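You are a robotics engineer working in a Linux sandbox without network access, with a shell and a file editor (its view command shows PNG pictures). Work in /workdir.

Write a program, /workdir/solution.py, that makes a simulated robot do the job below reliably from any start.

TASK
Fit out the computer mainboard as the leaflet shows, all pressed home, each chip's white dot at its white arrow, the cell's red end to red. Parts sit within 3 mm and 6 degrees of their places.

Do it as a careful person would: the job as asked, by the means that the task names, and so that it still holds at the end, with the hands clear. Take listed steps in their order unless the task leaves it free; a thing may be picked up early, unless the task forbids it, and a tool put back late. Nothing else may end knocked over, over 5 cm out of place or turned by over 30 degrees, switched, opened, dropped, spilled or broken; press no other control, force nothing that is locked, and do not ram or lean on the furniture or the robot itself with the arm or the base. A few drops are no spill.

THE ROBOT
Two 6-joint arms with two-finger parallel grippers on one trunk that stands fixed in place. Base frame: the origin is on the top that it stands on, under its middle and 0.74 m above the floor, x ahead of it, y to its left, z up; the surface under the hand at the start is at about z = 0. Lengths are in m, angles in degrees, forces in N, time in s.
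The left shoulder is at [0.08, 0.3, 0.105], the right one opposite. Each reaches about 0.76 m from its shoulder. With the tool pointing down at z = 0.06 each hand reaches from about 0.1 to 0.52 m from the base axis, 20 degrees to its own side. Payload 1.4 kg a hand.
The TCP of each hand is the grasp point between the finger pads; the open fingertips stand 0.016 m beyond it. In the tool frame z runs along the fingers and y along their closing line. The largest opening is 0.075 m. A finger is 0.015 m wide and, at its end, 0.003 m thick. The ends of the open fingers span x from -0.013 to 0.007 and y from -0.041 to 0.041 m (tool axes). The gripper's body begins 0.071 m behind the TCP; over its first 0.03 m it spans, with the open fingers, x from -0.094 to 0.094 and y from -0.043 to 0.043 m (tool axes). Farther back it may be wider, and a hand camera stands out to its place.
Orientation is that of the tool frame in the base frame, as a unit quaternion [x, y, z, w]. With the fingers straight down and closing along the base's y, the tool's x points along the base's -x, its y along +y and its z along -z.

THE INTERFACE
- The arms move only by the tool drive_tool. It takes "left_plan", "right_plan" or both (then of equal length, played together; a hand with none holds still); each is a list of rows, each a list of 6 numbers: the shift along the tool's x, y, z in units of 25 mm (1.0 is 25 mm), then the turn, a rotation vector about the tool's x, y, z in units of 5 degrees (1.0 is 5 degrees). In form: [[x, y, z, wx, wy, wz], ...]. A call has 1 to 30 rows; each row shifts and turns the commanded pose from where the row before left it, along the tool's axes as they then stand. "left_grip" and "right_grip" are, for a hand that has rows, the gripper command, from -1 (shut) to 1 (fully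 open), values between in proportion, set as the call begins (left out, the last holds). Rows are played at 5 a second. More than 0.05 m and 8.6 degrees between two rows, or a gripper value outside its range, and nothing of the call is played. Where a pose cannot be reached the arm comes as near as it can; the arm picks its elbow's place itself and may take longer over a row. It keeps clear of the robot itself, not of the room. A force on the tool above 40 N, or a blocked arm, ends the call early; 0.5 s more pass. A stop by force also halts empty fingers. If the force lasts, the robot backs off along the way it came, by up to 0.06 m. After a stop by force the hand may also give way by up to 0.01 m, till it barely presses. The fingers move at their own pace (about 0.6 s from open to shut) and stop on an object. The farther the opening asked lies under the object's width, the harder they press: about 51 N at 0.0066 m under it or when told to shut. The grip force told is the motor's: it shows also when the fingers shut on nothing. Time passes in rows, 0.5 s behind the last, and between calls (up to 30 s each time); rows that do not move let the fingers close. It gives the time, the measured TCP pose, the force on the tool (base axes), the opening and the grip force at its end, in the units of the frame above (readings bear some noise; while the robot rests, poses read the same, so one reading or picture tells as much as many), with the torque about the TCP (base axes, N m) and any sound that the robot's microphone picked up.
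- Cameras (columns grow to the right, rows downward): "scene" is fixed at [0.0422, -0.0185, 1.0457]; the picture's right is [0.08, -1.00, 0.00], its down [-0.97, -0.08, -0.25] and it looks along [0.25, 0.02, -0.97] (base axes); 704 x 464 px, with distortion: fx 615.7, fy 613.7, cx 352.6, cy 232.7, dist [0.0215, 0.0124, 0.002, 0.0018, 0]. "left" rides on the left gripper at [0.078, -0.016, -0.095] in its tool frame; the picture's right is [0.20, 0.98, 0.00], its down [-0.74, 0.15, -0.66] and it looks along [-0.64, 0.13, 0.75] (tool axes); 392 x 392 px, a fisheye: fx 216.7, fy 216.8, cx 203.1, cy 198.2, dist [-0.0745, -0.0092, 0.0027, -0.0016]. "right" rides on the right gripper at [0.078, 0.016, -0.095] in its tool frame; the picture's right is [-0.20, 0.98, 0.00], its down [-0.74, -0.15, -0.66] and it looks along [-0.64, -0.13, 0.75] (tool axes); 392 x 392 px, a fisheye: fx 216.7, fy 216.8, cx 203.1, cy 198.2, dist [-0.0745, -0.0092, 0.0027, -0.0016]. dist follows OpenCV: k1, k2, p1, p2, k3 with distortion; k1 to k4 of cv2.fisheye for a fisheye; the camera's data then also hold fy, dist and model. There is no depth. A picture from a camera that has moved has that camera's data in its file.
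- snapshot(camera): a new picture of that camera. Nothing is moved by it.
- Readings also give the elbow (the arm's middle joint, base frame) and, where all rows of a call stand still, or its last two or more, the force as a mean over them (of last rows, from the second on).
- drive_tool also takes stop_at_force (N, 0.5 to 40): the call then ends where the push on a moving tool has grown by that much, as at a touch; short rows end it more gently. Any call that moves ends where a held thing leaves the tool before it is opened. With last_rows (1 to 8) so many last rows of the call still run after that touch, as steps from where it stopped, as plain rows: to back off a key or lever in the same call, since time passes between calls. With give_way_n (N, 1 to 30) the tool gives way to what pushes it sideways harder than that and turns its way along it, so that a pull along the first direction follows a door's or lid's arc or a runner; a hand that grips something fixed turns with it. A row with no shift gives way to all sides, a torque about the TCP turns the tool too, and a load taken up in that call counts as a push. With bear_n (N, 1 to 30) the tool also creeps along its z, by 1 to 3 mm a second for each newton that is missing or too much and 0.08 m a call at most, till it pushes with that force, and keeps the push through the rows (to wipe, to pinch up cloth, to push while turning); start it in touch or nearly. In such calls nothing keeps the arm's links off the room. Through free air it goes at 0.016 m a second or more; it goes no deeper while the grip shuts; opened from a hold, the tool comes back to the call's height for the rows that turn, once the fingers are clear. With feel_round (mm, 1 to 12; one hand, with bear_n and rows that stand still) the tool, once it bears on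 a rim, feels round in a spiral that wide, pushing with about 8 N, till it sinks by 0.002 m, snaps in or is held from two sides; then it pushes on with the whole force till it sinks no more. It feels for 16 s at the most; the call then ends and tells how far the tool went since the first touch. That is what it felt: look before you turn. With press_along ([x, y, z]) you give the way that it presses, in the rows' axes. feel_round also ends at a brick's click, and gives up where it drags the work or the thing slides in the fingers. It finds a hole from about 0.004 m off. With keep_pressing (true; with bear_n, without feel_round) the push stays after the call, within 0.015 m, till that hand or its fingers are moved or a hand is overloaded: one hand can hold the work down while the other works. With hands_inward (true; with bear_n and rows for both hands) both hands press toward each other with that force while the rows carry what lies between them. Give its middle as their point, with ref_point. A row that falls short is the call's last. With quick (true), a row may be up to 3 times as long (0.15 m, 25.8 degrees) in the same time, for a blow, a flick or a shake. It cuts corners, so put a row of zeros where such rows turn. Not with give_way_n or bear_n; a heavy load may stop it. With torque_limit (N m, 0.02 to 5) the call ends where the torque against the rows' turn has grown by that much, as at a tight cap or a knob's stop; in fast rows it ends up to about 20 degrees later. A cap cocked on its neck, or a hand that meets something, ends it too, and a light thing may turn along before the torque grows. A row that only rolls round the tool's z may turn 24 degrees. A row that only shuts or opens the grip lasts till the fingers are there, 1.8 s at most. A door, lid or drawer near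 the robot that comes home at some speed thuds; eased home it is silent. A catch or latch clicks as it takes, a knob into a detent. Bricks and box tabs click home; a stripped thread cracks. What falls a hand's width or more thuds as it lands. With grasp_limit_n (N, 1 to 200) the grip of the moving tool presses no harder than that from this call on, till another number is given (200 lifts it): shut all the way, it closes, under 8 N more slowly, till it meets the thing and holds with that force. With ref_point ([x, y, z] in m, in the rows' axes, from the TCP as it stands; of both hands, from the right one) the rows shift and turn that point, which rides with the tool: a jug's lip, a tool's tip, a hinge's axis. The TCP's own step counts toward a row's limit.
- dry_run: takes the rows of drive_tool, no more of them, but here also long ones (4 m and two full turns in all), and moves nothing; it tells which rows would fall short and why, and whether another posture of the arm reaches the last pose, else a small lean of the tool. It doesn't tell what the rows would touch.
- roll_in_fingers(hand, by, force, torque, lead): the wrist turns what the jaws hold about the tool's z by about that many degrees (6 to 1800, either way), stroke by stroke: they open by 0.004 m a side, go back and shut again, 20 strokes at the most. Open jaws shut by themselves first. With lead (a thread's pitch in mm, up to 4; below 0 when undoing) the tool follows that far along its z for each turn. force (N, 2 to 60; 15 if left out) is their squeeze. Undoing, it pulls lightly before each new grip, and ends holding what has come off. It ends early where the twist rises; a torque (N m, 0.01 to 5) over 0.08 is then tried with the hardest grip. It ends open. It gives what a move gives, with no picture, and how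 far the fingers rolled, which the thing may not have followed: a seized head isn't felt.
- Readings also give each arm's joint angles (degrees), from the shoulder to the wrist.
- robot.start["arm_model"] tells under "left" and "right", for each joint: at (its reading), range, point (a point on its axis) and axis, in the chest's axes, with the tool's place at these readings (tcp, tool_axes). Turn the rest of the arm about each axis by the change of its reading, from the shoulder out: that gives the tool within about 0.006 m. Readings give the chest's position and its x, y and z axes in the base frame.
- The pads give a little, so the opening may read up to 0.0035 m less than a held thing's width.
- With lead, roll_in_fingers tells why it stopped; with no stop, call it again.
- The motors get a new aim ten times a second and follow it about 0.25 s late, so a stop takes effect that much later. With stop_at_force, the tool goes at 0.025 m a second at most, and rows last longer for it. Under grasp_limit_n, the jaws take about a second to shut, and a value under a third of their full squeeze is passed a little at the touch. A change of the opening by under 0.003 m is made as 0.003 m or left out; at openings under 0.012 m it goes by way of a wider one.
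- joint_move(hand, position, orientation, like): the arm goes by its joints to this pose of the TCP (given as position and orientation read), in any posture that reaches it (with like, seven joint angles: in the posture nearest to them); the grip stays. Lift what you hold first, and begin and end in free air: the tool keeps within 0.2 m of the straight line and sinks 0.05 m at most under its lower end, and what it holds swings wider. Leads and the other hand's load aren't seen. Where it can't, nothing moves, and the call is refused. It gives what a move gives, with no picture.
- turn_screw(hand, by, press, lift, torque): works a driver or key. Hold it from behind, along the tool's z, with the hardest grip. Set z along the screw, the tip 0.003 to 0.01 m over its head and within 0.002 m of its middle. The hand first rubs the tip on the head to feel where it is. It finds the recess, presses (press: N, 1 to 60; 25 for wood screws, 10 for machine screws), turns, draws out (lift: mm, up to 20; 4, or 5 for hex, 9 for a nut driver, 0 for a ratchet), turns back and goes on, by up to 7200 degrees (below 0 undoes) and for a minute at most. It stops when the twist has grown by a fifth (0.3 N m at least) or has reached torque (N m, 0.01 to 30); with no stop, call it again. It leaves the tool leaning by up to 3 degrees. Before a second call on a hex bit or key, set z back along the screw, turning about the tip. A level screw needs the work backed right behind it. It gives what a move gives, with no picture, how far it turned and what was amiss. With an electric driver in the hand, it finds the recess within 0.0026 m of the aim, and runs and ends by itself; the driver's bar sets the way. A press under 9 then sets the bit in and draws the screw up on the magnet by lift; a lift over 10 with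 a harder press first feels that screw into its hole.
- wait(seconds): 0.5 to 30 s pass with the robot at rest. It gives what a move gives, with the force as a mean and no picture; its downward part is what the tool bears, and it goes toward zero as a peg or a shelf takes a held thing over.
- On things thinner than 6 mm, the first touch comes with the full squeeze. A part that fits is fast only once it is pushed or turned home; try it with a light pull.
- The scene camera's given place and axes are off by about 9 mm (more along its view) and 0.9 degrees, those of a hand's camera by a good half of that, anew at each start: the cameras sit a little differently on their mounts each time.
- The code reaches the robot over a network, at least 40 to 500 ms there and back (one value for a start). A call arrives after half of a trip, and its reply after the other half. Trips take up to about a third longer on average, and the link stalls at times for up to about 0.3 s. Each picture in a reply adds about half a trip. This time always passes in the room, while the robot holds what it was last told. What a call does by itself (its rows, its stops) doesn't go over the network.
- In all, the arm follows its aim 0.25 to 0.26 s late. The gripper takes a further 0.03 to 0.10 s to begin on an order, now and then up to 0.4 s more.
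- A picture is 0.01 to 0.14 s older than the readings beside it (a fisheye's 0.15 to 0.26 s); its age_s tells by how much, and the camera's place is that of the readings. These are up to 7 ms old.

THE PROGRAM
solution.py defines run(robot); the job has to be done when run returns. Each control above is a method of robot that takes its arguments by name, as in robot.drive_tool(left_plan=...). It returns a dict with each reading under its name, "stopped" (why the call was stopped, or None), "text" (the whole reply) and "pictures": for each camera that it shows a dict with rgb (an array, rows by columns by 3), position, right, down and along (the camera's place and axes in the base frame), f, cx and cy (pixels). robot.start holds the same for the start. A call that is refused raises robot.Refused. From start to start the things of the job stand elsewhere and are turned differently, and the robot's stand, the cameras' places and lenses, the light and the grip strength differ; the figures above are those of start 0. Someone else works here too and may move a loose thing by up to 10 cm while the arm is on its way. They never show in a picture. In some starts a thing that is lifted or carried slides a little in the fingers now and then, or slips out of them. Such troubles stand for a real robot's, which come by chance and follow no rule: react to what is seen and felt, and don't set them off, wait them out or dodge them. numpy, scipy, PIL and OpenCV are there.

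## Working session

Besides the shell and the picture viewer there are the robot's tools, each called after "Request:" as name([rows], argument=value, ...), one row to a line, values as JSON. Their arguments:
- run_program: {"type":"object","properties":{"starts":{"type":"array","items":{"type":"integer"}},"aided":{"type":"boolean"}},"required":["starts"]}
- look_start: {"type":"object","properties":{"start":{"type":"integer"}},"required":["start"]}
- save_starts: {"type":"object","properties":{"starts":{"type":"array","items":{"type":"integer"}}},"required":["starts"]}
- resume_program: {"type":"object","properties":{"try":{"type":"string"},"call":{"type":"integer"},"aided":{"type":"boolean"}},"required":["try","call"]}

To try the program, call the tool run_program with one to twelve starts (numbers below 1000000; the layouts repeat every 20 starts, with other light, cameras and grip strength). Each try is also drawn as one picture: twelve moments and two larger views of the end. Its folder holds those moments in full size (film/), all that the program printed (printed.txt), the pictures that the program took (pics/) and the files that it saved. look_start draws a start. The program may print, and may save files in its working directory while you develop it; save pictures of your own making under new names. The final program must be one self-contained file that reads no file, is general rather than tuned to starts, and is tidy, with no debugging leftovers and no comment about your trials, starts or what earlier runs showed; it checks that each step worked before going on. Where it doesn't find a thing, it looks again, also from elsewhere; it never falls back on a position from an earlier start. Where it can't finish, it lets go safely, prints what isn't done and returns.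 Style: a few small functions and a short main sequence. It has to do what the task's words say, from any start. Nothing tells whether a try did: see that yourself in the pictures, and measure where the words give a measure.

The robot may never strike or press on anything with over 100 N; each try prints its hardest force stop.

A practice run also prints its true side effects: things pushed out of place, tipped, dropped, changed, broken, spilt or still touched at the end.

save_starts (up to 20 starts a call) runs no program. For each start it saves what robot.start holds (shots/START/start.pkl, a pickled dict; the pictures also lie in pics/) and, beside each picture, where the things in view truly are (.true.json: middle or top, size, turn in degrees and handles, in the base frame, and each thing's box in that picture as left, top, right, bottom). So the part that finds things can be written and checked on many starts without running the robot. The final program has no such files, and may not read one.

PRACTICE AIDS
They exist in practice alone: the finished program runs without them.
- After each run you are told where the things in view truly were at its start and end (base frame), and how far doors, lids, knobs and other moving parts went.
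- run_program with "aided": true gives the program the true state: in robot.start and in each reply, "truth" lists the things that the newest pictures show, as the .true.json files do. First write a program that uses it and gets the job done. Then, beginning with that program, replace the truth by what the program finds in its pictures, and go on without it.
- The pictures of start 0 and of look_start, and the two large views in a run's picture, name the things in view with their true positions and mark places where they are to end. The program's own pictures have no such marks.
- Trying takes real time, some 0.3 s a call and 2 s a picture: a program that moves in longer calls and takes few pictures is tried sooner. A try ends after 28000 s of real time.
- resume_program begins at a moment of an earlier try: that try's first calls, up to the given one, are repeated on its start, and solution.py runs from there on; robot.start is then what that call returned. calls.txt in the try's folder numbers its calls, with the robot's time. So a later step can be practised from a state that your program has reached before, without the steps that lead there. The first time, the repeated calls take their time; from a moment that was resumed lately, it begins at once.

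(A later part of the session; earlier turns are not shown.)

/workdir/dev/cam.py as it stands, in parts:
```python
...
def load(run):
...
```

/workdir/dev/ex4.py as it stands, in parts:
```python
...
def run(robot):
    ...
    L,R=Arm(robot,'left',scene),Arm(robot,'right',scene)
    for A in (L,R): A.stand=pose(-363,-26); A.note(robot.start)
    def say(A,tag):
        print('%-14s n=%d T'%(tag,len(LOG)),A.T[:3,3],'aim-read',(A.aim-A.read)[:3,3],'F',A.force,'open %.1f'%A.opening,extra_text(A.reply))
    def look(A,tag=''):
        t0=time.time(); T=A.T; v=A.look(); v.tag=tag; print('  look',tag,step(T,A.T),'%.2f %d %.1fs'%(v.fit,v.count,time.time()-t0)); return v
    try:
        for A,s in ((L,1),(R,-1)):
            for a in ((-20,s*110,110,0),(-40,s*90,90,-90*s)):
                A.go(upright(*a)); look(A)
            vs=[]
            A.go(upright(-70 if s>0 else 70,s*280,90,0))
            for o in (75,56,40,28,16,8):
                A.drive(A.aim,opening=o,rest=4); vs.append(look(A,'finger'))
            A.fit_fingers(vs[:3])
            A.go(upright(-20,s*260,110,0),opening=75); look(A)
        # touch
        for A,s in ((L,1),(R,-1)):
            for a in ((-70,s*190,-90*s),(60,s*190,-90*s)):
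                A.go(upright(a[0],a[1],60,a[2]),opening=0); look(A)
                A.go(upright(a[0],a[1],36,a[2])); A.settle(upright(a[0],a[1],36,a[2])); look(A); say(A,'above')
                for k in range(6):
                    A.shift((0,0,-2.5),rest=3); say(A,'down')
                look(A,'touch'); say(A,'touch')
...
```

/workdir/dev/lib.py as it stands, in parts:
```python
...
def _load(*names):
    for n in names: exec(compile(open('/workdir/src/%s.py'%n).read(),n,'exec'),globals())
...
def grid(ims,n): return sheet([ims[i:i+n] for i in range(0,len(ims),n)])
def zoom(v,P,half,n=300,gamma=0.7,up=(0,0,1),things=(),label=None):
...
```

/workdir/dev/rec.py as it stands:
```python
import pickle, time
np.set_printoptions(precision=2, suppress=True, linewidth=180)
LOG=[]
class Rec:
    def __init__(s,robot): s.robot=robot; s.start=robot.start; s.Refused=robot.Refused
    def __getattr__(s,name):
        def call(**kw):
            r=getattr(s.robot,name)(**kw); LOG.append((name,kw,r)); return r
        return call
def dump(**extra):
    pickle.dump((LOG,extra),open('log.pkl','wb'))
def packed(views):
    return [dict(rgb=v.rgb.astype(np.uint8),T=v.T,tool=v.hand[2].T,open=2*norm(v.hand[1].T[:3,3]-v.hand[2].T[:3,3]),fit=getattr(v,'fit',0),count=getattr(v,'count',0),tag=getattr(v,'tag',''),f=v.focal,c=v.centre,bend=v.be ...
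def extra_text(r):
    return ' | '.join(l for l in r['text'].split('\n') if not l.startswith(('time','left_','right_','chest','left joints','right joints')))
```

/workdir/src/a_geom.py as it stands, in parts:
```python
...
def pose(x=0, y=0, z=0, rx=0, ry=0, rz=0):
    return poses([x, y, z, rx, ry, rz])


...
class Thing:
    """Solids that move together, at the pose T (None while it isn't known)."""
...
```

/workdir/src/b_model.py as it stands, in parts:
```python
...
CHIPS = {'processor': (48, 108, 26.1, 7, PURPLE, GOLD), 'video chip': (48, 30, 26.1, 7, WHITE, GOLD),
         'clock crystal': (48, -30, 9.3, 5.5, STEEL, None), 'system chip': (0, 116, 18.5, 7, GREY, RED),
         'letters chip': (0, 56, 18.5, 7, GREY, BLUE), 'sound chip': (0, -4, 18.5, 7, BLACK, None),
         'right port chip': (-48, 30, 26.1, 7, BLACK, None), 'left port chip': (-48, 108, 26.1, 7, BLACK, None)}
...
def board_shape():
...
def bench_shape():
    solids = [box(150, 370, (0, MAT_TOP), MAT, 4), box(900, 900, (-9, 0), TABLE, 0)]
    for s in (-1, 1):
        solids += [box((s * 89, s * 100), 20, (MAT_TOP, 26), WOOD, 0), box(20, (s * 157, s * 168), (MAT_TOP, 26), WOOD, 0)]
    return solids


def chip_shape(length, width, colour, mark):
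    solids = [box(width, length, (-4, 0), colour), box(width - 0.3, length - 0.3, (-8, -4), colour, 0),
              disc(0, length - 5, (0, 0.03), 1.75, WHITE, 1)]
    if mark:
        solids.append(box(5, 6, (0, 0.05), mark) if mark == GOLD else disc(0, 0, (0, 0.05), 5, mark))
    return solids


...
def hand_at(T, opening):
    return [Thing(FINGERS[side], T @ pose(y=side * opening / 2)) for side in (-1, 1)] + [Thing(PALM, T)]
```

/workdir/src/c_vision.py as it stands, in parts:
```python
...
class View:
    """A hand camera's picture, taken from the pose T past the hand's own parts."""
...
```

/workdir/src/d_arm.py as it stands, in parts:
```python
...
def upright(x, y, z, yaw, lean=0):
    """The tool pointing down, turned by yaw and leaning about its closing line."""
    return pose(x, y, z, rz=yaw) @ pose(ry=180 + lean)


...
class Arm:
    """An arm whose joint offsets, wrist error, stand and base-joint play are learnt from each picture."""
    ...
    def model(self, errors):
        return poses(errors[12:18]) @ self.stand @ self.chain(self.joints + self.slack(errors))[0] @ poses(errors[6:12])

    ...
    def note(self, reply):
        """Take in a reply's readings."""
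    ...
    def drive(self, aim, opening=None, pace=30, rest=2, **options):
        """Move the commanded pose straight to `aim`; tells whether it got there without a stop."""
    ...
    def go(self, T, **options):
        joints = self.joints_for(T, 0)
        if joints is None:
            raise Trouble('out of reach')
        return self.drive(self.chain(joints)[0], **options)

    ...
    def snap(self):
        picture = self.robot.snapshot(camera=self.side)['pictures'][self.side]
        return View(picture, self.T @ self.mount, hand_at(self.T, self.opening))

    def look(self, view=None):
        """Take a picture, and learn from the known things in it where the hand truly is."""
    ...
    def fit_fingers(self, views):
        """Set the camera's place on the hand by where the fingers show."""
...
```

```bash
cd /workdir; python - <<'EOF'
s=open('dev/ex4.py').read()
old=s[s.index("            for a in ((-20,s*110,110,0)"):s.index("            A.go(upright(-20,s*260,110,0),opening=75)")]
new='''            vs=[]
            A.go(upright(-10,s*230,100,0) if s>0 else upright(40,-230,100,0))
            for o in (75,56,40,28,16,8):
                A.drive(A.aim,opening=o,rest=4); vs.append(A.snap()); vs[-1].tag='finger'; A.views.append(vs[-1])
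            A.fit_fingers(vs[:3])
            for a in ((-20,s*110,110,0),(-40,s*90,90,-90*s)):
                A.go(upright(*a),opening=75); look(A)
'''
open('dev/ex4.py','w').write(s.replace(old,new))
EOF
cat > mk.sh <<'EOF'
cd /workdir; cat src/a_geom.py src/b_model.py src/c_vision.py src/d_arm.py "$@" > solution.py
EOF
sh mk.sh dev/rec.py dev/ex4.py; python dev/fake.py 0 2>&1 | grep -i 'fake\|error\|far'
```

```text
(no output)
```

Request:
run_program(starts=[0,14], aided=true)

```text
start 0: the program ran to its end; ended at 497 s after 440 calls; force stops 0; side effects: none; picture: runs/006_start0/film.png
truly, at the start (base frame, m): processor chip middle [0.393, 0.258, 0.024], turned -90.0 degrees; video chip middle [0.323, 0.346, 0.024], turned -90.0 degrees; clock crystal middle [0.253, 0.346, 0.024], turned -90.0 degrees; red-spot program chip middle [0.323, 0.258, 0.024], turned -90.0 degrees; blue-spot program chip middle [0.393, 0.346, 0.024], turned -90.0 degrees; sound chip middle [0.463, 0.258, 0.024], turned -90.0 degrees; port chip middle [0.463, 0.346, 0.024], turned -90.0 degrees; port chip middle [0.253, 0.258, 0.024], turned 90.0 degrees; clock cell middle [0.477, -0.209, 0.027], turned -90.0 degrees; ceramic fuse middle [0.482, -0.294, 0.026], turned -90.0 degrees; modulator can middle [0.394, -0.345, 0.021], turned -175.0 degrees; memory module middle [0.243, -0.229, 0.024], turned -90.0 degrees; memory module middle [0.282, -0.229, 0.024], turned -90.0 degrees; memory module middle [0.321, -0.229, 0.024], turned -90.0 degrees; memory module middle [0.36, -0.229, 0.024], turned -90.0 degrees; heat sink middle [0.195, -0.231, 0.016], turned -139.0 degrees
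truly, at the end (base frame, m): processor chip middle [0.385, 0.135, 0.032], turned -91.0 degrees; video chip middle [0.411, 0.056, 0.035], turned -91.0 degrees; red-spot program chip middle [0.363, 0.142, 0.033], turned -90.0 degrees; blue-spot program chip middle [0.363, 0.082, 0.035], turned -89.0 degrees; sound chip middle [0.463, 0.258, 0.024], turned -90.0 degrees; port chip middle [0.308, 0.06, 0.034], turned -90.0 degrees; port chip middle [0.253, 0.258, 0.024], turned 90.0 degrees; clock cell middle [0.477, -0.209, 0.027], turned -90.0 degrees; ceramic fuse middle [0.482, -0.294, 0.026], turned -90.0 degrees; modulator can middle [0.402, -0.357, 0.016], turned -178.0 degrees; memory module middle [0.243, -0.229, 0.024], turned -90.0 degrees; memory module middle [0.282, -0.229, 0.024], turned -90.0 degrees; memory module middle [0.321, -0.229, 0.024], turned -90.0 degrees; memory module middle [0.36, -0.229, 0.024], turned -90.0 degrees; heat sink middle [0.195, -0.231, 0.016], turned -139.0 degrees; computer mainboard middle [0.363, 0.026, 0.027], turned -90.0 degrees
  28.93  51.68] aim-read [-0.19  1.25 -4.81] F [ 2.56 -1.86  4.  ] open 14.7 
      chip [-1.63 -0.63  4.2  -0.18 -0.32 -0.09]
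  look down [ 0.08 -0.03 -0.15 -0.01 -0.01  0.06] 0.71 691 1.2s
down           n=414 T [-49.51  28.92  51.74] aim-read [-0.23  1.3  -6.71] F [ 2.81 -2.46  5.43] open 14.7 
      chip [-1.64 -0.63  4.25 -0.11 -0.41 -0.32]
down           n=415 T [-49.35  28.78  51.53] aim-read [ -0.71   1.08 -10.51] F [ 3.26 -3.51  7.71] open 14.7 
      chip [-1.48 -0.77  4.05 -0.11 -0.41 -0.21]
down           n=416 T [-49.38  28.87  51.34] aim-read [ -0.59   1.06 -14.31] F [ 3.39 -3.86  9.63] open 14.7 
      chip [-1.47 -0.71  3.86 -0.27 -0.57 -0.33]
down           n=417 T [-49.18  29.7   50.97] aim-read [ -0.98   0.05 -17.9 ] F [ 1.38 -2.99 10.44] open 14.7 
      chip [-1.15  0.07  3.48 -0.52 -1.13 -0.19]
down           n=418 T [-49.25  29.76  50.78] aim-read [ -0.91   0.06 -21.7 ] F [ 1.46 -2.92 12.07] open 14.7 
      chip [-1.15  0.09  3.29 -0.69 -1.46 -0.31]
  look down [-0.53 -0.56 -0.98 -0.09 -0.09  0.03] 0.67 668 1.2s
open           n=421 T [-49.81  28.89  53.14] aim-read [-0.67  1.03 -3.41] F [-0.59  1.02  0.74] open 25.8 
  look after [ 0.26  0.2   0.62 -0.05  0.15 -0.05] 0.75 816 1.1s
  after [-1.28  0.1  -0.74 -0.27  0.01  1.88] 0.7272727272727273 16
press          n=431 T [-47.88  29.6   56.48] aim-read [ -1.28   3.05 -14.49] F [ 0.02 -2.01  8.07] open 0.0 
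press          n=432 T [-47.84  29.54  56.28] aim-read [ -1.44   3.08 -18.29] F [ 1.38 -3.33 11.26] open 0.0 
press          n=433 T [-48.17  29.55  56.08] aim-read [ -1.4    2.92 -22.09] F [ 1.86 -3.77 12.45] open 0.0 
press          n=434 T [-48.16  29.57  55.98] aim-read [ -1.56   2.88 -25.98] F [ 1.48 -3.39 14.12] open 0.0 
press          n=435 T [-47.81  29.84  55.89] aim-read [ -1.64   3.05 -29.88] F [ 0.73 -2.32 15.23] open 0.0 
press          n=436 T [-47.55  30.01  55.7 ] aim-read [ -1.83   3.11 -33.67] F [ 1.21 -3.5  17.97] open 0.0 
press          n=437 T [-47.67  30.11  55.6 ] aim-read [ -1.93   2.96 -37.57] F [ 0.83 -3.09 19.53] open 0.0 
  look pressing [-0.19 -0.14 -1.2  -0.07 -0.11  0.06] 0.70 718 1.2s
  look pressed [ 0.13  0.1   1.26  0.23  0.13 -0.08] 0.74 945 1.4s
  pressed [-0.2  -0.09 -0.11  0.28  0.01  0.32] 0.13636363636363635 3
[ 0.11  0.73  0.34 -0.59  1.07  0.71 -0.19 -0.33 -1.83  0.04  0.36 -0.04 -0.47 -0.25  2.93  0.33 -0.52 -0.17 -0.12]
[-0.23 -0.06  0.97 -0.4  -0.64  0.42  0.22 -0.29 -0.34 -0.42 -0.01  0.04  2.26 -1.69  1.17 -0.77 -0.15  0.2  -0.1 ]

start 14: the program ran to its end; ended at 535 s after 419 calls; force stops 0; side effects: none; picture: runs/006_start14/film.png
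truly, at the start (base frame, m): processor chip middle [0.393, 0.258, 0.024], turned -90.0 degrees; video chip middle [0.323, 0.346, 0.024], turned -90.0 degrees; clock crystal middle [0.253, 0.346, 0.024], turned -90.0 degrees; red-spot program chip middle [0.323, 0.258, 0.024], turned -90.0 degrees; blue-spot program chip middle [0.393, 0.346, 0.024], turned -90.0 degrees; sound chip middle [0.463, 0.258, 0.024], turned -90.0 degrees; port chip middle [0.463, 0.346, 0.024], turned -90.0 degrees; port chip middle [0.253, 0.258, 0.024], turned 90.0 degrees; clock cell middle [0.477, -0.209, 0.027], turned -90.0 degrees; ceramic fuse middle [0.482, -0.294, 0.026], turned -90.0 degrees; modulator can middle [0.345, -0.349, 0.019], turned 39.0 degrees; memory module middle [0.243, -0.229, 0.024], turned -90.0 degrees; memory module middle [0.282, -0.229, 0.024], turned -90.0 degrees; memory module middle [0.321, -0.229, 0.024], turned -90.0 degrees; memory module middle [0.36, -0.229, 0.024], turned -90.0 degrees; heat sink middle [0.256, -0.307, 0.023], turned -21.0 degrees
truly, at the end (base frame, m): processor chip middle [0.411, 0.134, 0.035], turned -90.0 degrees; video chip middle [0.411, 0.056, 0.035], turned -91.0 degrees; red-spot program chip middle [0.363, 0.142, 0.035], turned -90.0 degrees; blue-spot program chip middle [0.363, 0.082, 0.035], turned -90.0 degrees; sound chip middle [0.463, 0.258, 0.024], turned -90.0 degrees; port chip middle [0.315, 0.056, 0.035], turned -90.0 degrees; port chip middle [0.253, 0.258, 0.024], turned 90.0 degrees; clock cell middle [0.477, -0.209, 0.027], turned -90.0 degrees; ceramic fuse middle [0.482, -0.294, 0.026], turned -90.0 degrees; modulator can middle [0.345, -0.35, 0.019], turned 38.0 degrees; memory module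 middle [0.243, -0.229, 0.024], turned -90.0 degrees; memory module middle [0.282, -0.229, 0.024], turned -90.0 degrees; memory module middle [0.321, -0.229, 0.024], turned -90.0 degrees; memory module middle [0.36, -0.229, 0.024], turned -90.0 degrees; heat sink middle [0.256, -0.307, 0.023], turned -21.0 degrees; computer mainboard middle [0.363, 0.026, 0.027], turned -90.0 degrees
58  0.31]
down           n=393 T [-48.57  29.51  52.34] aim-read [-0.39  1.34 -1.3 ] F [ 0.46 -0.63  1.86] open 14.8 
      chip [-0.48 -0.76  3.63 -0.37 -0.65  0.31]
  look down [ 0.15 -0.04 -0.16 -0.06  0.03  0.05] 0.64 655 1.9s
down           n=395 T [-48.61  29.56  52.4 ] aim-read [-0.31  1.48 -3.2 ] F [ 1.51 -2.24  3.63] open 14.8 
      chip [-0.51 -0.7   3.69 -0.34 -0.72  0.28]
down           n=396 T [-48.6   29.58  52.2 ] aim-read [-0.24  1.46 -7.  ] F [ 1.37 -1.72  4.58] open 14.8 
      chip [-0.5  -0.68  3.49 -0.34 -0.72  0.14]
down           n=397 T [-48.31  29.78  51.9 ] aim-read [ -0.18   1.54 -10.7 ] F [ 2.42 -3.83  7.32] open 14.8 
      chip [-0.14 -0.47  3.19 -0.26 -0.97  0.39]
down           n=398 T [-47.86  28.51  49.62] aim-read [ -0.83   2.61 -12.5 ] F [ 1.5  -2.96  7.97] open 14.8 
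      chip [ 0.34 -1.85  0.92 -0.75 -1.12  0.37]
down           n=399 T [-47.86  28.53  49.3 ] aim-read [ -0.89   2.51 -16.19] F [ 2.75 -3.9  10.89] open 14.8 
      chip [ 0.36 -1.85  0.6  -0.84 -1.2   0.37]
  look down [-0.45 -0.47 -0.84 -0.02  0.11  0.06] 0.63 615 1.6s
open           n=402 T [-48.97  28.8   49.93] aim-read [-0.5   2.1  -1.71] F [-1.91  1.64 -0.08] open 25.8 
  look after [ 0.34  0.63  0.81  0.05 -0.07 -0.1 ] 0.67 781 1.2s
  after [ 0.16 -0.54  1.06  0.19 -0.   -0.01] 0.76 19
press          n=410 T [-47.29  29.08  54.55] aim-read [-0.62  1.3  -2.06] F [ 0.22 -0.83  1.15] open 0.0 
press          n=411 T [-47.13  29.05  54.14] aim-read [-0.35  1.69 -5.66] F [ 0.95 -0.82  4.03] open 0.0 
press          n=412 T [-47.26  29.03  53.74] aim-read [-0.09  1.77 -9.25] F [ 2.22 -2.81  7.73] open 0.0 
press          n=413 T [-47.01  29.2   53.42] aim-read [ -0.32   1.56 -12.95] F [ 2.54 -3.42 10.54] open 0.0 
press          n=414 T [-46.73  29.59  53.11] aim-read [ -0.88   0.85 -16.65] F [ 2.15 -4.26 11.26] open 0.0 
press          n=415 T [-46.59  29.99  52.76] aim-read [ -0.64   0.84 -20.35] F [ 1.26 -3.34 12.64] open 0.0 
press          n=416 T [-46.58  30.14  52.51] aim-read [ -0.85   0.55 -24.15] F [-0.06 -2.2  13.66] open 0.0 
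  look pressing [-0.69 -0.66 -1.31 -0.05  0.    0.14] 0.64 696 1.4s
  look pressed [ 1.82  2.1   1.1  -0.14  0.18 -0.35] 0.65 870 1.1s
  pressed [-0.27 -0.75  1.2   0.4   0.01 -0.07] 0.72 18
[ 0.03  0.58  0.49  1.07  1.17  1.96 -0.68 -0.2  -1.99 -0.53 -0.33 -0.16  5.8  -0.81  1.5   0.14 -0.47 -0.39 -0.1 ]
[ 0.61 -0.13  0.57 -0.94  2.17  1.02 -0.22 -0.38 -0.53 -0.3  -0.06  0.08 -1.72  0.59  1.24 -0.43  0.12  0.08 -0.12]
```

```bash
cd /workdir; awk '/=====/{n++} n<=2' runs/006_start0/printed.txt | cut -c1-170 | grep -v '^down  *n=[4-8][0-9] ' 
```

```text
fingers [-2.85 -1.36  5.46  0.01 -0.   -0.01] 0.91
fingers [-2.6  -1.48  5.4  -0.   -0.01 -0.01] 0.84
fingers [-2.12 -1.83  4.36  0.01 -0.   -0.01] 0.94
  look  [-1.06  0.25  0.72 -1.5  -0.54 -0.59] 0.78 1198 1.2s
  look  [ 0.59 -0.77 -0.03  0.13  0.78 -0.04] 0.79 774 1.5s
  look  [-1.34  0.15 -0.22  0.16 -0.21  0.05] 0.74 831 1.1s
fingers [-2.74 -1.67  2.9   0.01  0.   -0.01] 0.74
fingers [-2.59 -1.6   2.92  0.02  0.01 -0.01] 0.77
fingers [-1.81 -1.09  1.49  0.01  0.   -0.  ] 0.88
  look  [-0.29 -0.67 -0.09  0.22  0.6   0.6 ] 0.73 890 1.2s
  look  [ 1.56  0.32  1.27 -0.74  0.54 -0.11] 0.72 675 1.6s
  look  [-0.01 -1.22 -0.58 -0.02 -0.54  0.14] 0.72 561 1.2s
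  look  [ 0.03 -0.69 -0.44 -0.18 -0.08  0.01] 0.68 471 1.3s
  look  [ 0.09 -0.28  0.24  0.04 -0.01  0.07] 0.61 335 0.9s
above          n=48 T [-70.09 189.38  35.77] aim-read [-1.1   0.86  1.38] F [ 0.9 -1.1 -0.3] open 0.0 
  look touch [ 0.03  0.01 -0.17 -0.03 -0.04  0.04] 0.62 318 1.5s
touch          n=55 T [-70.36 189.78  30.54] aim-read [-1.    0.13 -8.21] F [-0.68 -0.76  8.2 ] open 0.0 
  look  [-0.76  0.32  0.61 -0.12  0.07 -0.12] 0.73 552 1.0s
  look  [-0.02 -0.33  0.36  0.07  0.01  0.08] 0.70 413 1.0s
above          n=64 T [ 59.43 190.24  35.85] aim-read [ 0.57 -1.19  4.05] F [ 0.4  0.5 -0.1] open 0.0 
  look touch [-0.01  0.1  -0.31 -0.01  0.01  0.05] 0.70 394 1.2s
touch          n=71 T [ 61.35 188.98  29.76] aim-read [-1.38 -0.3  -4.54] F [0.21 0.33 3.16] open 0.0 
  look  [ 0.44  0.3   0.15  0.09  0.37 -0.24] 0.63 271 1.0s
  look  [-0.05 -0.12  0.02 -0.08 -0.15 -0.03] 0.58 191 1.3s
above          n=83 T [ -69.61 -190.43   35.46] aim-read [-0.65 -0.19  1.28] F [ 2.3  0.5 -0.2] open 0.0 
  look touch [-0.03  0.26 -0.3  -0.06 -0.03 -0.03] 0.58 179 1.1s
touch          n=90 T [ -69.63 -190.17   30.64] aim-read [-0.38 -0.65 -8.62] F [0.81 0.71 7.16] open 0.0 
  look  [-0.86 -1.    0.12  0.31 -0.02  0.28] 0.52 344 1.3s
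  look  [ 0.08  0.24  0.39 -0.02  0.1  -0.01] 0.49 239 1.3s
above          n=100 T [  59.61 -190.12   35.68] aim-read [-0.52  1.26  1.7 ] F [1.9 1.  0.1] open 0.0 
down           n=101 T [  60.24 -189.84   35.27] aim-read [-1.19  1.2  -0.4 ] F [0.89 0.16 0.73] open 0.0 
down           n=102 T [  59.19 -190.55   32.59] aim-read [-0.16  1.93 -0.2 ] F [1.79 0.82 0.38] open 0.0 
down           n=103 T [  59.57 -190.16   30.89] aim-read [-0.54  1.57 -1.  ] F [0.95 0.23 1.03] open 0.0 
down           n=104 T [  59.69 -190.22   30.49] aim-read [-0.51  1.3  -3.1 ] F [2.85 1.28 2.37] open 0.0 
down           n=105 T [  59.67 -190.27   30.29] aim-read [-0.49  1.44 -5.39] F [1.54 0.92 4.19] open 0.0 
down           n=106 T [  59.79 -190.36   30.19] aim-read [-0.68  1.78 -7.79] F [1.64 1.22 5.05] open 0.0 
  look touch [-0.3   0.06 -0.27  0.02  0.    0.  ] 0.51 229 1.2s
touch          n=107 T [  59.72 -190.06   30.46] aim-read [-0.68  1.78 -7.79] F [1.64 1.22 5.05] open 0.0 
===== system chip
  look  [-0.15 -0.46 -0.19  0.11 -0.16 -0.05] 0.64 537 1.0s
  look pre [-0.12  0.3   0.14 -0.12 -0.01 -0.01] 0.59 407 1.4s
  chip [ 0.16 -0.21  0.    0.   -0.    0.3 ] 0.5373134328358209 36
  look at [ 0.08 -0.02  0.08 -0.01 -0.02  0.08] 0.56 361 1.0s
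at             n=127 T [-40.39 231.86  40.67] aim-read [-0.92 -0.1   1.31] F [ 0.5 -0.1 -0.4] open 27.6 
grip           n=128 T [-40.57 231.75  40.67] aim-read [-0.72  0.1   1.31] F [ 0.94 -0.11  0.1 ] open 14.7 
  look lifted [ 0.04  0.18 -0.33  0.16  0.04 -0.14] 0.63 425 1.1s
lifted         n=130 T [-41.28 231.89  69.44] aim-read [0.42 0.5  2.8 ] F [ 1.52 -0.43 -1.07] open 14.7 
  in hand [-0.58 -0.49 -0.03  0.57  0.    0.35] 0.4918032786885246 30
  look  [ 0.36 -0.02  0.1  -0.06  0.05  0.08] 0.71 604 1.4s
  look over [0.23 0.2  0.41 0.05 0.01 0.15] 0.72 563 1.0s
over           n=141 T [ -0.32 116.02  54.06] aim-read [-0.26 -1.11  1.89] F [ 1.7 -1.1  0.4] open 14.7 
down           n=142 T [  0.24 115.69  52.65] aim-read [-0.87 -0.87  1.29] F [ 1.58 -0.35  0.69] open 14.7 
      chip [ 0.85 -0.09  4.89 -0.13 -0.22 -0.14]
down           n=143 T [  0.05 115.87  50.56] aim-read [-0.68 -1.04  1.39] F [ 2.23 -1.08  1.26] open 14.7 
      chip [ 0.7   0.1   2.8  -0.13 -0.38 -0.13]
down           n=144 T [  0.13 115.75  50.36] aim-read [-0.8  -1.   -0.41] F [ 2.36 -0.56  2.21] open 14.7 
      chip [ 0.8  -0.05  2.6  -0.21 -0.46 -0.14]
down           n=145 T [  0.15 115.92  50.26] aim-read [-0.92 -1.36 -2.31] F [ 2.54 -1.75  3.21] open 14.7 
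      chip [ 0.88  0.11  2.5  -0.29 -0.71  0.  ]
  look down [-0.1  -0.24  0.05  0.04  0.06 -0.06] 0.74 554 1.1s
down           n=147 T [ -0.02 115.74  50.01] aim-read [-0.94 -1.22 -4.11] F [ 2.34 -1.    3.99] open 14.7 
      chip [ 0.69 -0.06  2.25 -0.23 -0.67  0.09]
down           n=148 T [ -0.   115.78  49.72] aim-read [-1.   -1.34 -7.8 ] F [ 3.2  -1.65  6.87] open 14.7 
      chip [ 0.72  0.02  1.96 -0.07 -0.67  0.09]
down           n=149 T [  0.2  115.88  49.53] aim-read [ -1.25  -1.57 -11.6 ] F [ 3.14 -1.6   8.76] open 14.7 
      chip [ 0.93  0.14  1.77  0.01 -0.75  0.09]
down           n=150 T [  0.19 115.69  49.04] aim-read [ -1.31  -1.5  -15.1 ] F [ 3.33 -2.69 11.3 ] open 14.7 
      chip [ 0.98 -0.04  1.28  0.09 -0.99 -0.07]
down           n=151 T [  0.06 115.99  48.84] aim-read [ -1.29  -1.95 -18.89] F [ 0.84 -1.16 11.34] open 14.7 
      chip [ 0.99  0.19  1.09 -0.24 -1.64  0.1 ]
  look down [ 0.02 -0.2  -1.01 -0.14  0.07  0.19] 0.72 543 1.1s
open           n=154 T [ -0.69 116.04  51.34] aim-read [-0.76 -1.69 -3.51] F [-2.38  1.5   0.6 ] open 25.8 
  look after [-0.26  0.2   0.75  0.04 -0.   -0.17] 0.77 658 1.1s
  after [ 0.   -0.71  1.31  0.55  0.02  0.43] 0.7272727272727273 48
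press          n=164 T [  0.12 115.67  54.56] aim-read [-1.18 -0.16 -1.1 ] F [ 2.16 -1.17  2.81] open 0.0 
press          n=165 T [  0.06 115.58  54.36] aim-read [-1.2  -0.31 -4.89] F [ 2.65 -1.59  5.06] open 0.0 
press          n=166 T [  0.15 115.71  53.96] aim-read [-1.44 -0.75 -8.49] F [ 2.56 -1.73  6.69] open 0.0 
press          n=167 T [  0.39 116.13  53.67] aim-read [ -1.7   -1.18 -12.19] F [ 2.57 -2.    9.49] open 0.0 
press          n=168 T [  0.53 116.5   53.48] aim-read [ -1.68  -1.21 -15.99] F [ 2.35 -1.91 11.17] open 0.0 
press          n=169 T [  0.58 116.5   53.58] aim-read [ -1.89  -1.44 -20.08] F [ 1.86 -1.9  12.94] open 0.0 
press          n=170 T [  0.37 116.84  52.29] aim-read [ -1.69  -1.66 -22.78] F [ 1.31 -2.11 14.43] open 0.0 heard: snap
  look pressing [-0.28 -0.31 -0.99 -0.12 -0.04 -0.  ] 0.74 603 1.2s
  look pressed [-0.13  0.01  0.64  0.13  0.03  0.03] 0.76 743 0.9s
  pressed [ 0.2  -0.4   0.54  0.6   0.03  0.3 ] 0.6986301369863014 51
===== processor
  look  [ 0.47  0.17  0.49 -0.12 -0.09 -0.21] 0.66 501 1.0s
  look pre [-0.53  0.04  0.14 -0.03 -0.09  0.06] 0.63 413 0.9s
  chip [-0.04 -0.02 -0.    0.   -0.    0.12] 0.41304347826086957 38
  look at [ 0.35  0.01 -0.09 -0.1   0.05  0.01] 0.63 386 1.2s
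at             n=196 T [ 28.94 232.23  39.84] aim-read [ 1.05 -1.4   0.12] F [-0.5  0.2  0.1] open 28.1 
grip           n=197 T [ 29.27 232.19  39.94] aim-read [ 0.75 -1.1   0.02] F [-0.2  -0.01  0.46] open 14.7 
  look lifted [-0.26  0.1   0.03  0.05  0.03 -0.01] 0.72 413 1.0s
lifted         n=199 T [ 29.72 231.85  64.96] aim-read [ 0.91 -0.84  4.9 ] F [ 0.08 -0.74 -2.08] open 14.7 
  in hand [-0.74  0.06 -0.15  0.64  0.01  0.2 ] 0.4880952380952381 41
  look  [0.49 0.16 0.27 0.21 0.02 0.06] 0.73 691 1.2s
  look over [ 0.33  0.13  0.15  0.04  0.04 -0.  ] 0.74 652 0.9s
over           n=211 T [ 47.2  108.16  52.72] aim-read [-0.16  0.03  1.74] F [ 0.9 -1.5  1.4] open 14.7 
down           n=212 T [ 47.25 108.3   51.93] aim-read [-0.07  0.16  0.55] F [ 2.36 -1.66  1.62] open 14.7 
      chip [-0.01  0.11  4.89  0.02 -0.02 -0.08]
down           n=213 T [ 47.28 108.27  51.82] aim-read [-0.08  0.19 -1.35] F [ 3.88 -2.48  3.75] open 14.7 
      chip [ 0.01  0.08  4.79  0.02 -0.03 -0.07]
down           n=214 T [ 47.31 108.23  51.72] aim-read [-0.09  0.22 -3.25] F [ 4.49 -3.03  5.29] open 14.7 
      chip [ 0.04  0.04  4.69  0.02 -0.03 -0.06]
down           n=215 T [ 47.3  108.23  51.62] aim-read [-0.1   0.15 -5.15] F [ 4.91 -3.29  5.46] open 14.7 
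      chip [ 0.04  0.04  4.59  0.02 -0.03 -0.06]
  look down [-0.34 -0.24 -0.33  0.09 -0.    0.06] 0.75 649 1.0s
down           n=217 T [ 46.95 107.88  51.86] aim-read [-0.01  0.08 -7.05] F [ 5.48 -3.3   7.46] open 14.7 
      chip [-0.31 -0.33  4.82 -0.06 -0.02 -0.13]
down           n=218 T [ 46.99 108.05  51.66] aim-read [ -0.03  -0.06 -10.85] F [ 2.73 -2.47  7.73] open 14.7 
      chip [-0.16 -0.22  4.63 -0.31 -0.58 -0.1 ]
down           n=219 T [ 46.89 108.27  51.56] aim-read [  0.01  -0.38 -14.74] F [ 2.87 -2.81  8.95] open 14.7 
      chip [-0.21 -0.01  4.54 -0.4  -0.83 -0.09]
down           n=220 T [ 47.16 108.66  51.28] aim-read [ -0.07  -0.29 -18.44] F [ 1.72 -2.34 10.53] open 14.7 
      chip [ 0.1   0.42  4.26 -0.24 -0.99  0.01]
down           n=221 T [ 47.16 108.97  51.09] aim-read [ -0.06  -0.51 -22.24] F [ 3.46 -3.49 12.75] open 14.7 
      chip [ 0.12  0.75  4.07 -0.16 -1.08  0.04]
  look down [-0.92 -0.34 -0.82 -0.07  0.03  0.23] 0.72 615 1.0s
open           n=224 T [ 46.18 108.75  53.01] aim-read [ 0.79 -0.43 -3.11] F [-1.68  1.01  0.7 ] open 25.8 
  look after [ 0.81  0.29  1.03 -0.02 -0.04 -0.18] 0.79 768 1.3s
  after [-5.81 -0.42 -0.94 -0.52  0.14  2.36] 0.3465346534653465 35
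press          n=234 T [ 48.44 107.84  55.24] aim-read [-3.19 -0.92 -2.67] F [ 4.25 -1.79  3.77] open 0.0 
press          n=235 T [ 48.03 108.06  53.84] aim-read [-2.89 -1.23 -5.27] F [ 4.81 -2.38  5.82] open 0.0 
press          n=236 T [ 47.93 108.04  53.57] aim-read [-2.89 -1.34 -8.97] F [ 2.64 -1.27  6.9 ] open 0.0 
press          n=237 T [ 47.72 107.86  53.36] aim-read [ -3.01  -1.69 -12.76] F [ 4.38 -2.4   8.27] open 0.0 
press          n=238 T [ 47.71 107.86  53.36] aim-read [ -3.04  -1.62 -16.76] F [ 1.25 -1.01  9.19] open 0.0 
press          n=239 T [ 47.69 108.16  53.08] aim-read [ -3.08  -1.84 -20.46] F [ 2.52 -2.06 11.24] open 0.0 
press          n=240 T [ 47.77 108.13  52.88] aim-read [ -3.34  -1.97 -24.25] F [ 3.07 -2.24 12.78] open 0.0 
  look pressing [ 0.33  0.47 -0.73  0.04  0.11 -0.02] 0.66 608 1.0s
  look pressed [ 0.6   0.22  0.38 -0.05 -0.14 -0.18] 0.71 761 0.9s
  pressed [ 0.36  5.92 -8.64 -7.45  2.01 -0.65] 0.0 0
```

```bash
cd /workdir; for r in 0 14; do echo START $r; grep -A0 '=====\|in hand\|  chip \[\|after \[.*[0-9] [0-9]*$\|pressed \[\|heard\|fingers\|^grip' runs/006_start$r/printed.txt | grep -v 'look' | awk '/      chip/{c++; if(c%9==4||c%9==0)print; next}{print}' | cut -c1-150; done
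cat >> dev/lib.py <<'EOF'
_load('b_model','d_arm')
def unpack(d):
    v=View.__new__(View); v.rgb=d['rgb'].astype(np.float32); v.T=d['T']; v.focal,v.centre,v.bend=d['f'],d['c'],d['bend']; v.hand=hand_at(d['tool'],d['open']); v.open=d['open']; v.tool=d['tool']; v.tag=d['tag']; v.fit=d['fit']; v.count=d['count']; return v
def load_views(run):
    LOG,ex=pickle.load(open('/workdir/runs/%s/log.pkl'%run,'rb'))
    return {k:[unpack(d) for d in ex[k]] for k in ('left','right')}
EOF
python - <<'EOF'
exec(open('/workdir/dev/lib.py').read())
V=load_views('006_start0')['left']
vs=[v for v in V if v.tag in('over','down','after','pressed')]
ims=[]
for i,v in enumerate(vs[:10]):
    P=(0,116,35) if i<5 else (48,108,35)
    ims.append(zoom(v,P,38,360,0.6,label=v.tag))
cv2.imwrite('tmp/a.png',grid(ims,5))
EOF
```

```text
START 0
fingers [-2.85 -1.36  5.46  0.01 -0.   -0.01] 0.91
fingers [-2.6  -1.48  5.4  -0.   -0.01 -0.01] 0.84
fingers [-2.12 -1.83  4.36  0.01 -0.   -0.01] 0.94
--
fingers [-2.74 -1.67  2.9   0.01  0.   -0.01] 0.74
fingers [-2.59 -1.6   2.92  0.02  0.01 -0.01] 0.77
fingers [-1.81 -1.09  1.49  0.01  0.   -0.  ] 0.88
--
===== system chip
--
  chip [ 0.16 -0.21  0.    0.   -0.    0.3 ] 0.5373134328358209 36
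--
grip           n=128 T [-40.57 231.75  40.67] aim-read [-0.72  0.1   1.31] F [ 0.94 -0.11  0.1 ] open 14.7 
--
  in hand [-0.58 -0.49 -0.03  0.57  0.    0.35] 0.4918032786885246 30
--
--
--
--
      chip [ 0.88  0.11  2.5  -0.29 -0.71  0.  ]
--
--
--
--
--
      chip [ 0.99  0.19  1.09 -0.24 -1.64  0.1 ]
--
  after [ 0.   -0.71  1.31  0.55  0.02  0.43] 0.7272727272727273 48
--
press          n=170 T [  0.37 116.84  52.29] aim-read [ -1.69  -1.66 -22.78] F [ 1.31 -2.11 14.43] open 0.0 heard: snap
--
  pressed [ 0.2  -0.4   0.54  0.6   0.03  0.3 ] 0.6986301369863014 51
===== processor
--
  chip [-0.04 -0.02 -0.    0.   -0.    0.12] 0.41304347826086957 38
--
grip           n=197 T [ 29.27 232.19  39.94] aim-read [ 0.75 -1.1   0.02] F [-0.2  -0.01  0.46] open 14.7 
--
  in hand [-0.74  0.06 -0.15  0.64  0.01  0.2 ] 0.4880952380952381 41
--
--
--
--
      chip [ 0.04  0.04  4.59  0.02 -0.03 -0.06]
--
--
--
--
--
      chip [ 0.12  0.75  4.07 -0.16 -1.08  0.04]
--
  after [-5.81 -0.42 -0.94 -0.52  0.14  2.36] 0.3465346534653465 35
--
  pressed [ 0.36  5.92 -8.64 -7.45  2.01 -0.65] 0.0 0
===== letters chip
--
  chip [ 0.56  1.49 -0.   -0.   -0.   -0.05] 0.48484848484848486 32
--
grip           n=263 T [ 30.43 319.95  41.9 ] aim-read [ 0.06 -0.76  1.21] F [-1.43 -0.03 -0.16] open 14.7 
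--
  in hand [ 0.31  1.91 -0.27 -0.01  0.   -0.18] 0.39344262295081966 24
--
--
--
--
      chip [1.26 0.39 3.8  0.06 0.07 0.2 ]
--
--
--
--
--
      chip [ 1.35  0.71  3.48 -0.3  -0.59  0.15]
--
  after [-0.12 -0.17  0.77 -0.11 -0.07  0.88] 0.6067415730337079 54
--
  pressed [ 0.24 -0.51  0.98  0.23  0.01  0.91] 0.6575342465753424 48
===== video chip
--
  chip [-0.1  -0.75  0.   -0.   -0.   -0.34] 0.6619718309859155 47
--
grip           n=335 T [-39.7  320.07  40.54] aim-read [ 1.22 -0.18  0.89] F [-1.24  0.76  0.11] open 14.7 
--
  in hand [ 0.1  -1.27  0.25 -0.49 -0.02 -0.29] 0.6197183098591549 44
--
--
--
--
      chip [-0.72  2.15  2.2   0.27  0.17 -0.03]
--
--
--
--
--
      chip [-0.83  2.71  1.72  0.27 -1.24 -0.03]
--
  after [ 0.69  0.83 -1.49  1.55 -0.26 -1.25] 0.7045454545454546 62
--
  pressed [ 0.7  -0.01 -0.47  1.4  -0.12 -1.1 ] 0.7411764705882353 63
===== right port chip
--
  chip [ 0.93  1.37 -0.    0.    0.   -0.04] 0.7058823529411765 48
--
grip           n=397 T [100.22 319.53  40.38] aim-read [ 1.03 -0.29  2.56] F [1.96 0.19 0.13] open 14.7 
--
  in hand [ 0.27  1.56 -0.18 -0.53 -0.    0.  ] 0.7021276595744681 33
--
--
--
--
      chip [-1.63 -0.63  4.2  -0.18 -0.32 -0.09]
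--
--
--
--
--
      chip [-1.15  0.09  3.29 -0.69 -1.46 -0.31]
--
  after [-1.28  0.1  -0.74 -0.27  0.01  1.88] 0.7272727272727273 16
--
  pressed [-0.2  -0.09 -0.11  0.28  0.01  0.32] 0.13636363636363635 3
START 14
fingers [-0.16 -5.49 -6.98  0.   -0.   -0.  ] 0.71
fingers [-0.05 -5.47 -6.89 -0.   -0.    0.01] 0.81
fingers [ 0.02 -5.48 -6.61 -0.01 -0.01  0.  ] 0.82
--
fingers [ 4.89 -1.81 -2.47  0.03  0.01 -0.02] 0.82
fingers [ 4.81 -1.83 -2.11  0.02  0.   -0.01] 0.79
fingers [ 5.29 -1.46 -3.19  0.02  0.   -0.  ] 0.91
--
===== system chip
--
  chip [ 0.23 -0.13  0.   -0.    0.    0.44] 0.3373493975903614 28
--
grip           n=129 T [-39.58 231.74  41.58] aim-read [-2.73  0.22  1.81] F [ 0.74 -0.53  0.22] open 14.6 
--
  in hand [ 0.38 -0.28  0.07  0.47  0.   -0.47] 0.4918032786885246 30
--
--
--
--
      chip [-0.26  0.09  2.61 -0.01  0.23  0.1 ]
--
--
--
--
--
      chip [ 0.29  0.45  1.16  0.02 -0.73  0.31]
--
  after [-0.02 -0.66  1.35  0.42  0.   -0.23] 0.6987951807228916 58
--
  pressed [-0.22 -0.61  1.42  0.39 -0.12  0.1 ] 0.7108433734939759 59
===== processor
--
  chip [-0.08 -0.07 -0.    0.    0.    0.09] 0.36036036036036034 40
--
grip           n=200 T [ 30.36 231.17  42.05] aim-read [ 0.37 -0.31  0.66] F [ 0.29  0.36 -0.01] open 12.6 
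--
  in hand [ 0.26 -0.4   0.06  0.85  0.   -0.42] 0.4153846153846154 27
--
--
--
--
      chip [ 0.33  0.    2.97  0.02 -0.13 -0.1 ]
--
--
--
--
--
      chip [ 0.36  1.39  1.69 -0.17 -0.97  0.05]
--
  after [ 0.42 -0.41  0.97  0.    0.03 -0.03] 0.5213675213675214 61
--
  pressed [ 0.17 -0.45  1.34  0.15 -0.11  0.13] 0.5315315315315315 59
===== letters chip
--
  chip [ 0.46  0.32 -0.   -0.   -0.    0.1 ] 0.2289156626506024 19
--
grip           n=255 T [ 30.04 320.2   40.64] aim-read [1.08 0.12 3.69] F [0.9  0.13 0.13] open 14.8 
--
  in hand [ 0.12  1.14 -0.2  -0.04  0.   -0.22] 0.5 30
--
--
--
--
      chip [ 1.73 -1.26  3.45 -0.26 -0.16  0.22]
--
--
--
--
--
      chip [ 2.16 -0.01  3.51 -0.41 -1.03  0.17]
--
  after [ 1.95  0.04  0.85 -0.69  0.07 -0.67] 0.5915492957746479 42
--
  pressed [ 0.56  0.12 -0.2   0.43  0.03 -2.07] 0.5616438356164384 41
===== video chip
--
  chip [-0.03 -0.9   0.   -0.   -0.   -0.09] 0.7191011235955056 64
--
grip           n=314 T [-39.88 320.25  40.57] aim-read [-1.11  0.07  2.22] F [ 0.12  0.19 -0.11] open 14.8 
--
  in hand [ 0.06 -0.71  0.18 -0.27 -0.01 -0.15] 0.5692307692307692 37
--
--
--
--
      chip [0.25 1.72 3.39 0.15 0.05 0.1 ]
--
--
--
--
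--
      chip [-0.22  3.01  1.88 -0.2  -0.96  0.35]
--
  after [ 0.46  0.56 -0.23  0.05 -0.07 -1.72] 0.654320987654321 53
--
  pressed [ 0.48  0.35 -0.52  1.49 -0.27 -1.32] 0.7227722772277227 73
===== right port chip
--
  chip [ 0.95  1.41 -0.   -0.   -0.   -0.14] 0.8431372549019608 43
--
grip           n=374 T [100.06 320.18  41.61] aim-read [1.33 0.26 4.96] F [-0.87  0.1  -0.46] open 14.8 
--
  in hand [ 0.37  1.12 -0.11 -0.51 -0.   -0.42] 0.7692307692307693 30
--
--
--
--
      chip [-0.48 -0.76  3.63 -0.37 -0.65  0.31]
--
--
--
--
--
      chip [ 0.36 -1.85  0.6  -0.84 -1.2   0.37]
--
  after [ 0.16 -0.54  1.06  0.19 -0.   -0.01] 0.76 19
--
  pressed [-0.27 -0.75  1.2   0.4   0.01 -0.07] 0.72 18
```

View /workdir/tmp/a.png

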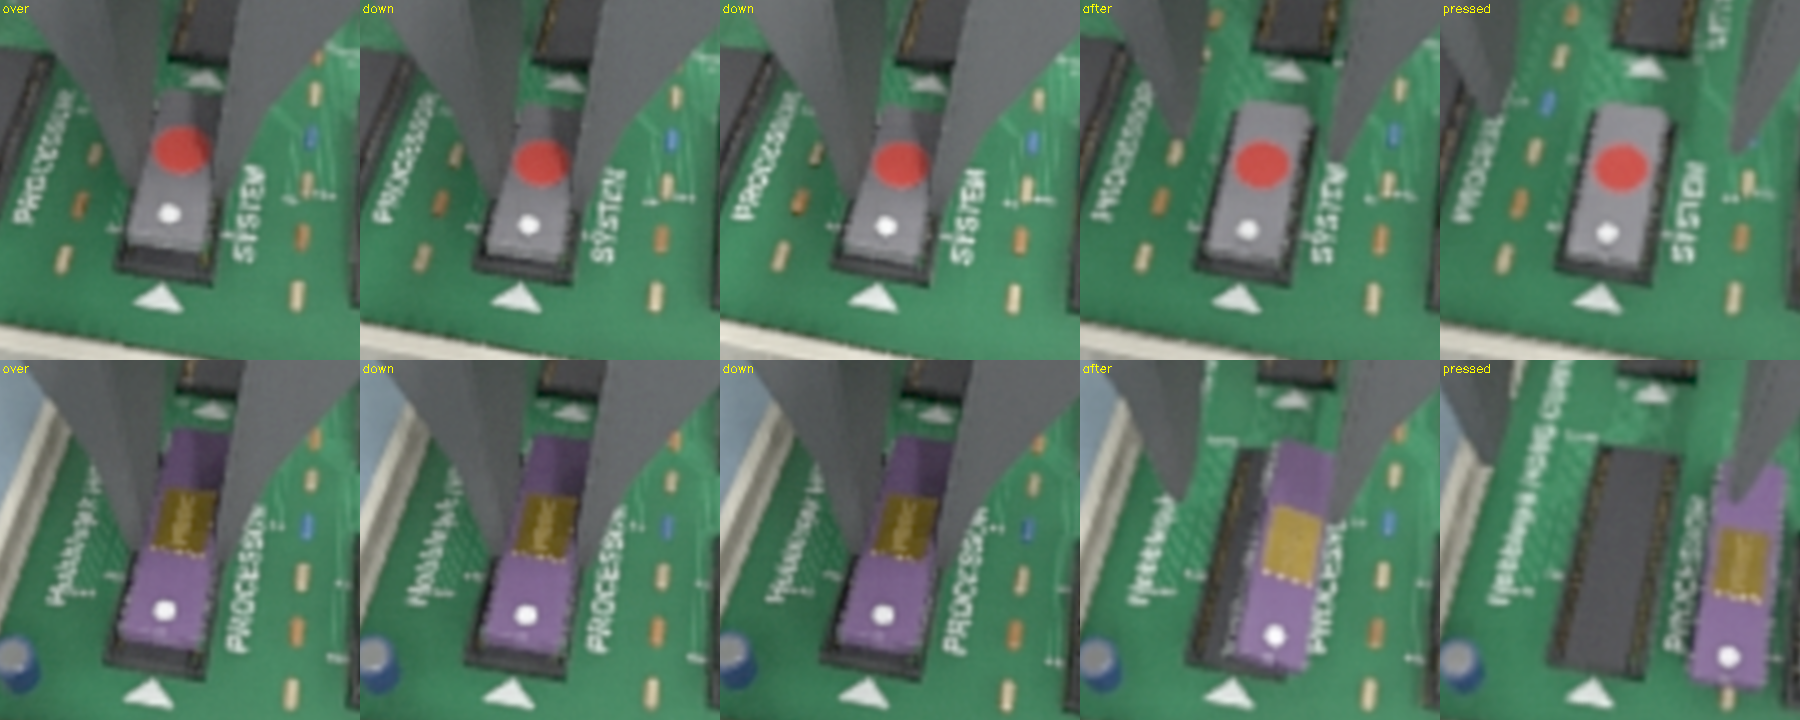

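```bash
cd /workdir; cat > dev/replay.py <<'EOF'
exec(open('/workdir/dev/lib.py').read())
REST={'processor':(30,232,0),'video chip':(-40,320,0),'clock crystal':(-110,320,0),'system chip':(-40,232,0),'letters chip':(30,320,0),'sound chip':(100,232,0),'right port chip':(100,320,0),'left port chip':(-110,232,180)}
class Stub: pass
out={}
for run in sys.argv[1:]:
    rb=Stub(); rb.start=pickle.load(open('shots/%s/start.pkl'%run.split('start')[1],'rb'))
    chips={n:Thing(chip_shape(*c[2:]),pose(*REST[n][:2],28,rz=REST[n][2])) for n,c in CHIPS.items()}
    scene=[Thing(board_shape(),pose()),Thing(bench_shape(),pose())]+list(chips.values())
    L=pickle.load(open(f'runs/{run}/log.pkl','rb'))
    for side in ('left','right'):
        A=Arm(rb,side,scene); A.stand=pose(-363,-26); A.note(rb.start)
        v=View(rb.start['pictures'][side],A.T@A.mount,hand_at(A.T,A.opening)); A.fit_fingers([v])
        items=[]
        for e in L:
            if e['kind']=='move': A.note(e['r'])
            elif side in e['r']['pictures']: items.append((A.reply,A.play,e['r']['pictures'][side]))
        # board views first
        order=sorted(items,key=lambda it:abs(it[0][side+'_position'][1]-0.03))
        vs=[]
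        for rep,play,pic in order:
            A.note(rep); A.play=play; T=A.model(A.errors); v=A.look(View(pic,A.T@A.mount,hand_at(A.T,A.opening)))
            vs.append(dict(rgb=v.rgb.astype(np.uint8),T=v.T,tool=A.T,open=A.opening,fit=v.fit,count=v.count,tag='',f=v.focal,c=v.centre,bend=v.bend))
        print(run,side,np.round([v['fit'] for v in vs],2)); out[side]=vs
    pickle.dump(out,open('tmp/%s.pkl'%run,'wb'))
EOF
(python dev/replay.py 003_start0 004_start14 & python dev/replay.py 004_start18 005_start14; wait) 2>&1 | cut -c1-200
```

```text
fingers [-2.85 -1.36  5.66  0.   -0.   -0.01] 0.87
003_start0 left [0.83 0.74 0.81 0.84 0.84 0.83 0.77 0.63 0.67 0.67 0.68 0.72]
fingers [-2.48 -1.59  3.07  0.02 -0.   -0.01] 0.84
003_start0 right [0.61 0.67 0.79 0.74 0.62 0.64 0.7  0.64 0.76 0.51 0.47 0.68 0.68]
fingers [-0.12 -5.52 -7.03 -0.    0.    0.  ] 0.7
004_start14 left [0.8  0.78 0.82 0.78 0.75 0.84 0.78 0.79 0.73 0.74 0.76 0.79 0.74 0.79 0.75 0.74 0.74 0.74 0.77 0.65 0.61 0.6  0.57 0.7  0.71 0.56]
fingers [ 4.85 -1.71 -1.78  0.02 -0.   -0.01] 0.79
004_start14 right [0.78 0.57 0.44 0.96 0.96 0.58 1.   0.63 0.68 0.6  0.51 0.53 0.85 0.85 0.53 0.87 0.62 0.74 0.77 0.77 0.78 0.77 0.77 0.77 0.77 0.76 0.76 0.78 0.78 0.78 0.78 0.78 0.78 0.77 0.78
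 0.77 0.76 0.77 0.77 0.77 0.77 0.78 0.77 0.44 0.78 0.58 0.83 0.92 0.63 0.73 0.86 0.66 1.   0.93 0.71 0.73 0.93 0.83 0.92 0.71 0.9  0.88 0.88 0.88 0.88 0.91]
fingers [ 3.3   1.66 -2.23 -0.02  0.    0.01] 0.87
004_start18 left [0.85 0.83 0.79 0.8  0.85 0.74 0.8  0.81 0.78 0.74 0.8  0.84 0.74 0.84 0.77 0.78 0.78 0.78 0.79 0.65 0.61 0.64 0.72 0.6  0.61 0.73]
fingers [-2.99  0.02  3.88  0.02  0.   -0.02] 0.78
004_start18 right [0.83 0.56 1.   0.51 0.99 0.   0.69 0.64 0.72 0.81 0.77 0.85 0.93 0.65 0.64 0.87 0.67 0.82 0.83 0.84 0.84 0.85 0.83 0.84 0.83 0.83 0.84 0.83 0.84 0.83 0.84 0.83 0.82 0.83 0.85
 0.83 0.84 0.82 0.83 0.84 0.84 0.84 0.84 0.77 0.57 0.79 0.58 0.82 0.78 0.77 1.   0.76 0.95 0.86 0.7  0.83 0.91 0.94 0.79 0.93 0.65 0.94 0.91 0.94 0.93 0.92]
fingers [-0.12 -5.52 -7.03 -0.    0.    0.  ] 0.7
005_start14 left [0.74 0.7  0.74 0.69 0.72 0.87 0.8  0.79]
fingers [ 4.85 -1.71 -1.78  0.02 -0.   -0.01] 0.79
005_start14 right [0.8  0.82 0.82 0.82 0.83 0.69 0.78 0.67 0.81 0.81 0.72 0.69 0.71 0.72 0.69 0.7  0.73 0.72 0.71 0.68 0.69 0.7  0.69 0.68 0.82 0.7  0.71 0.71 0.7  0.7  0.71 0.69 0.7  0.69 0.76
 0.72 0.71 0.71 0.74 0.7  0.7  0.69 0.68 0.71 0.7  0.69 0.66 0.76 0.77 0.7  0.69 0.77 0.78 0.67 0.83 0.8  0.69 0.77 0.79 0.71 0.72 0.74 0.72 0.74 0.7  0.71 0.71 0.73 0.73 0.75
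 0.74 0.63 0.56]
```

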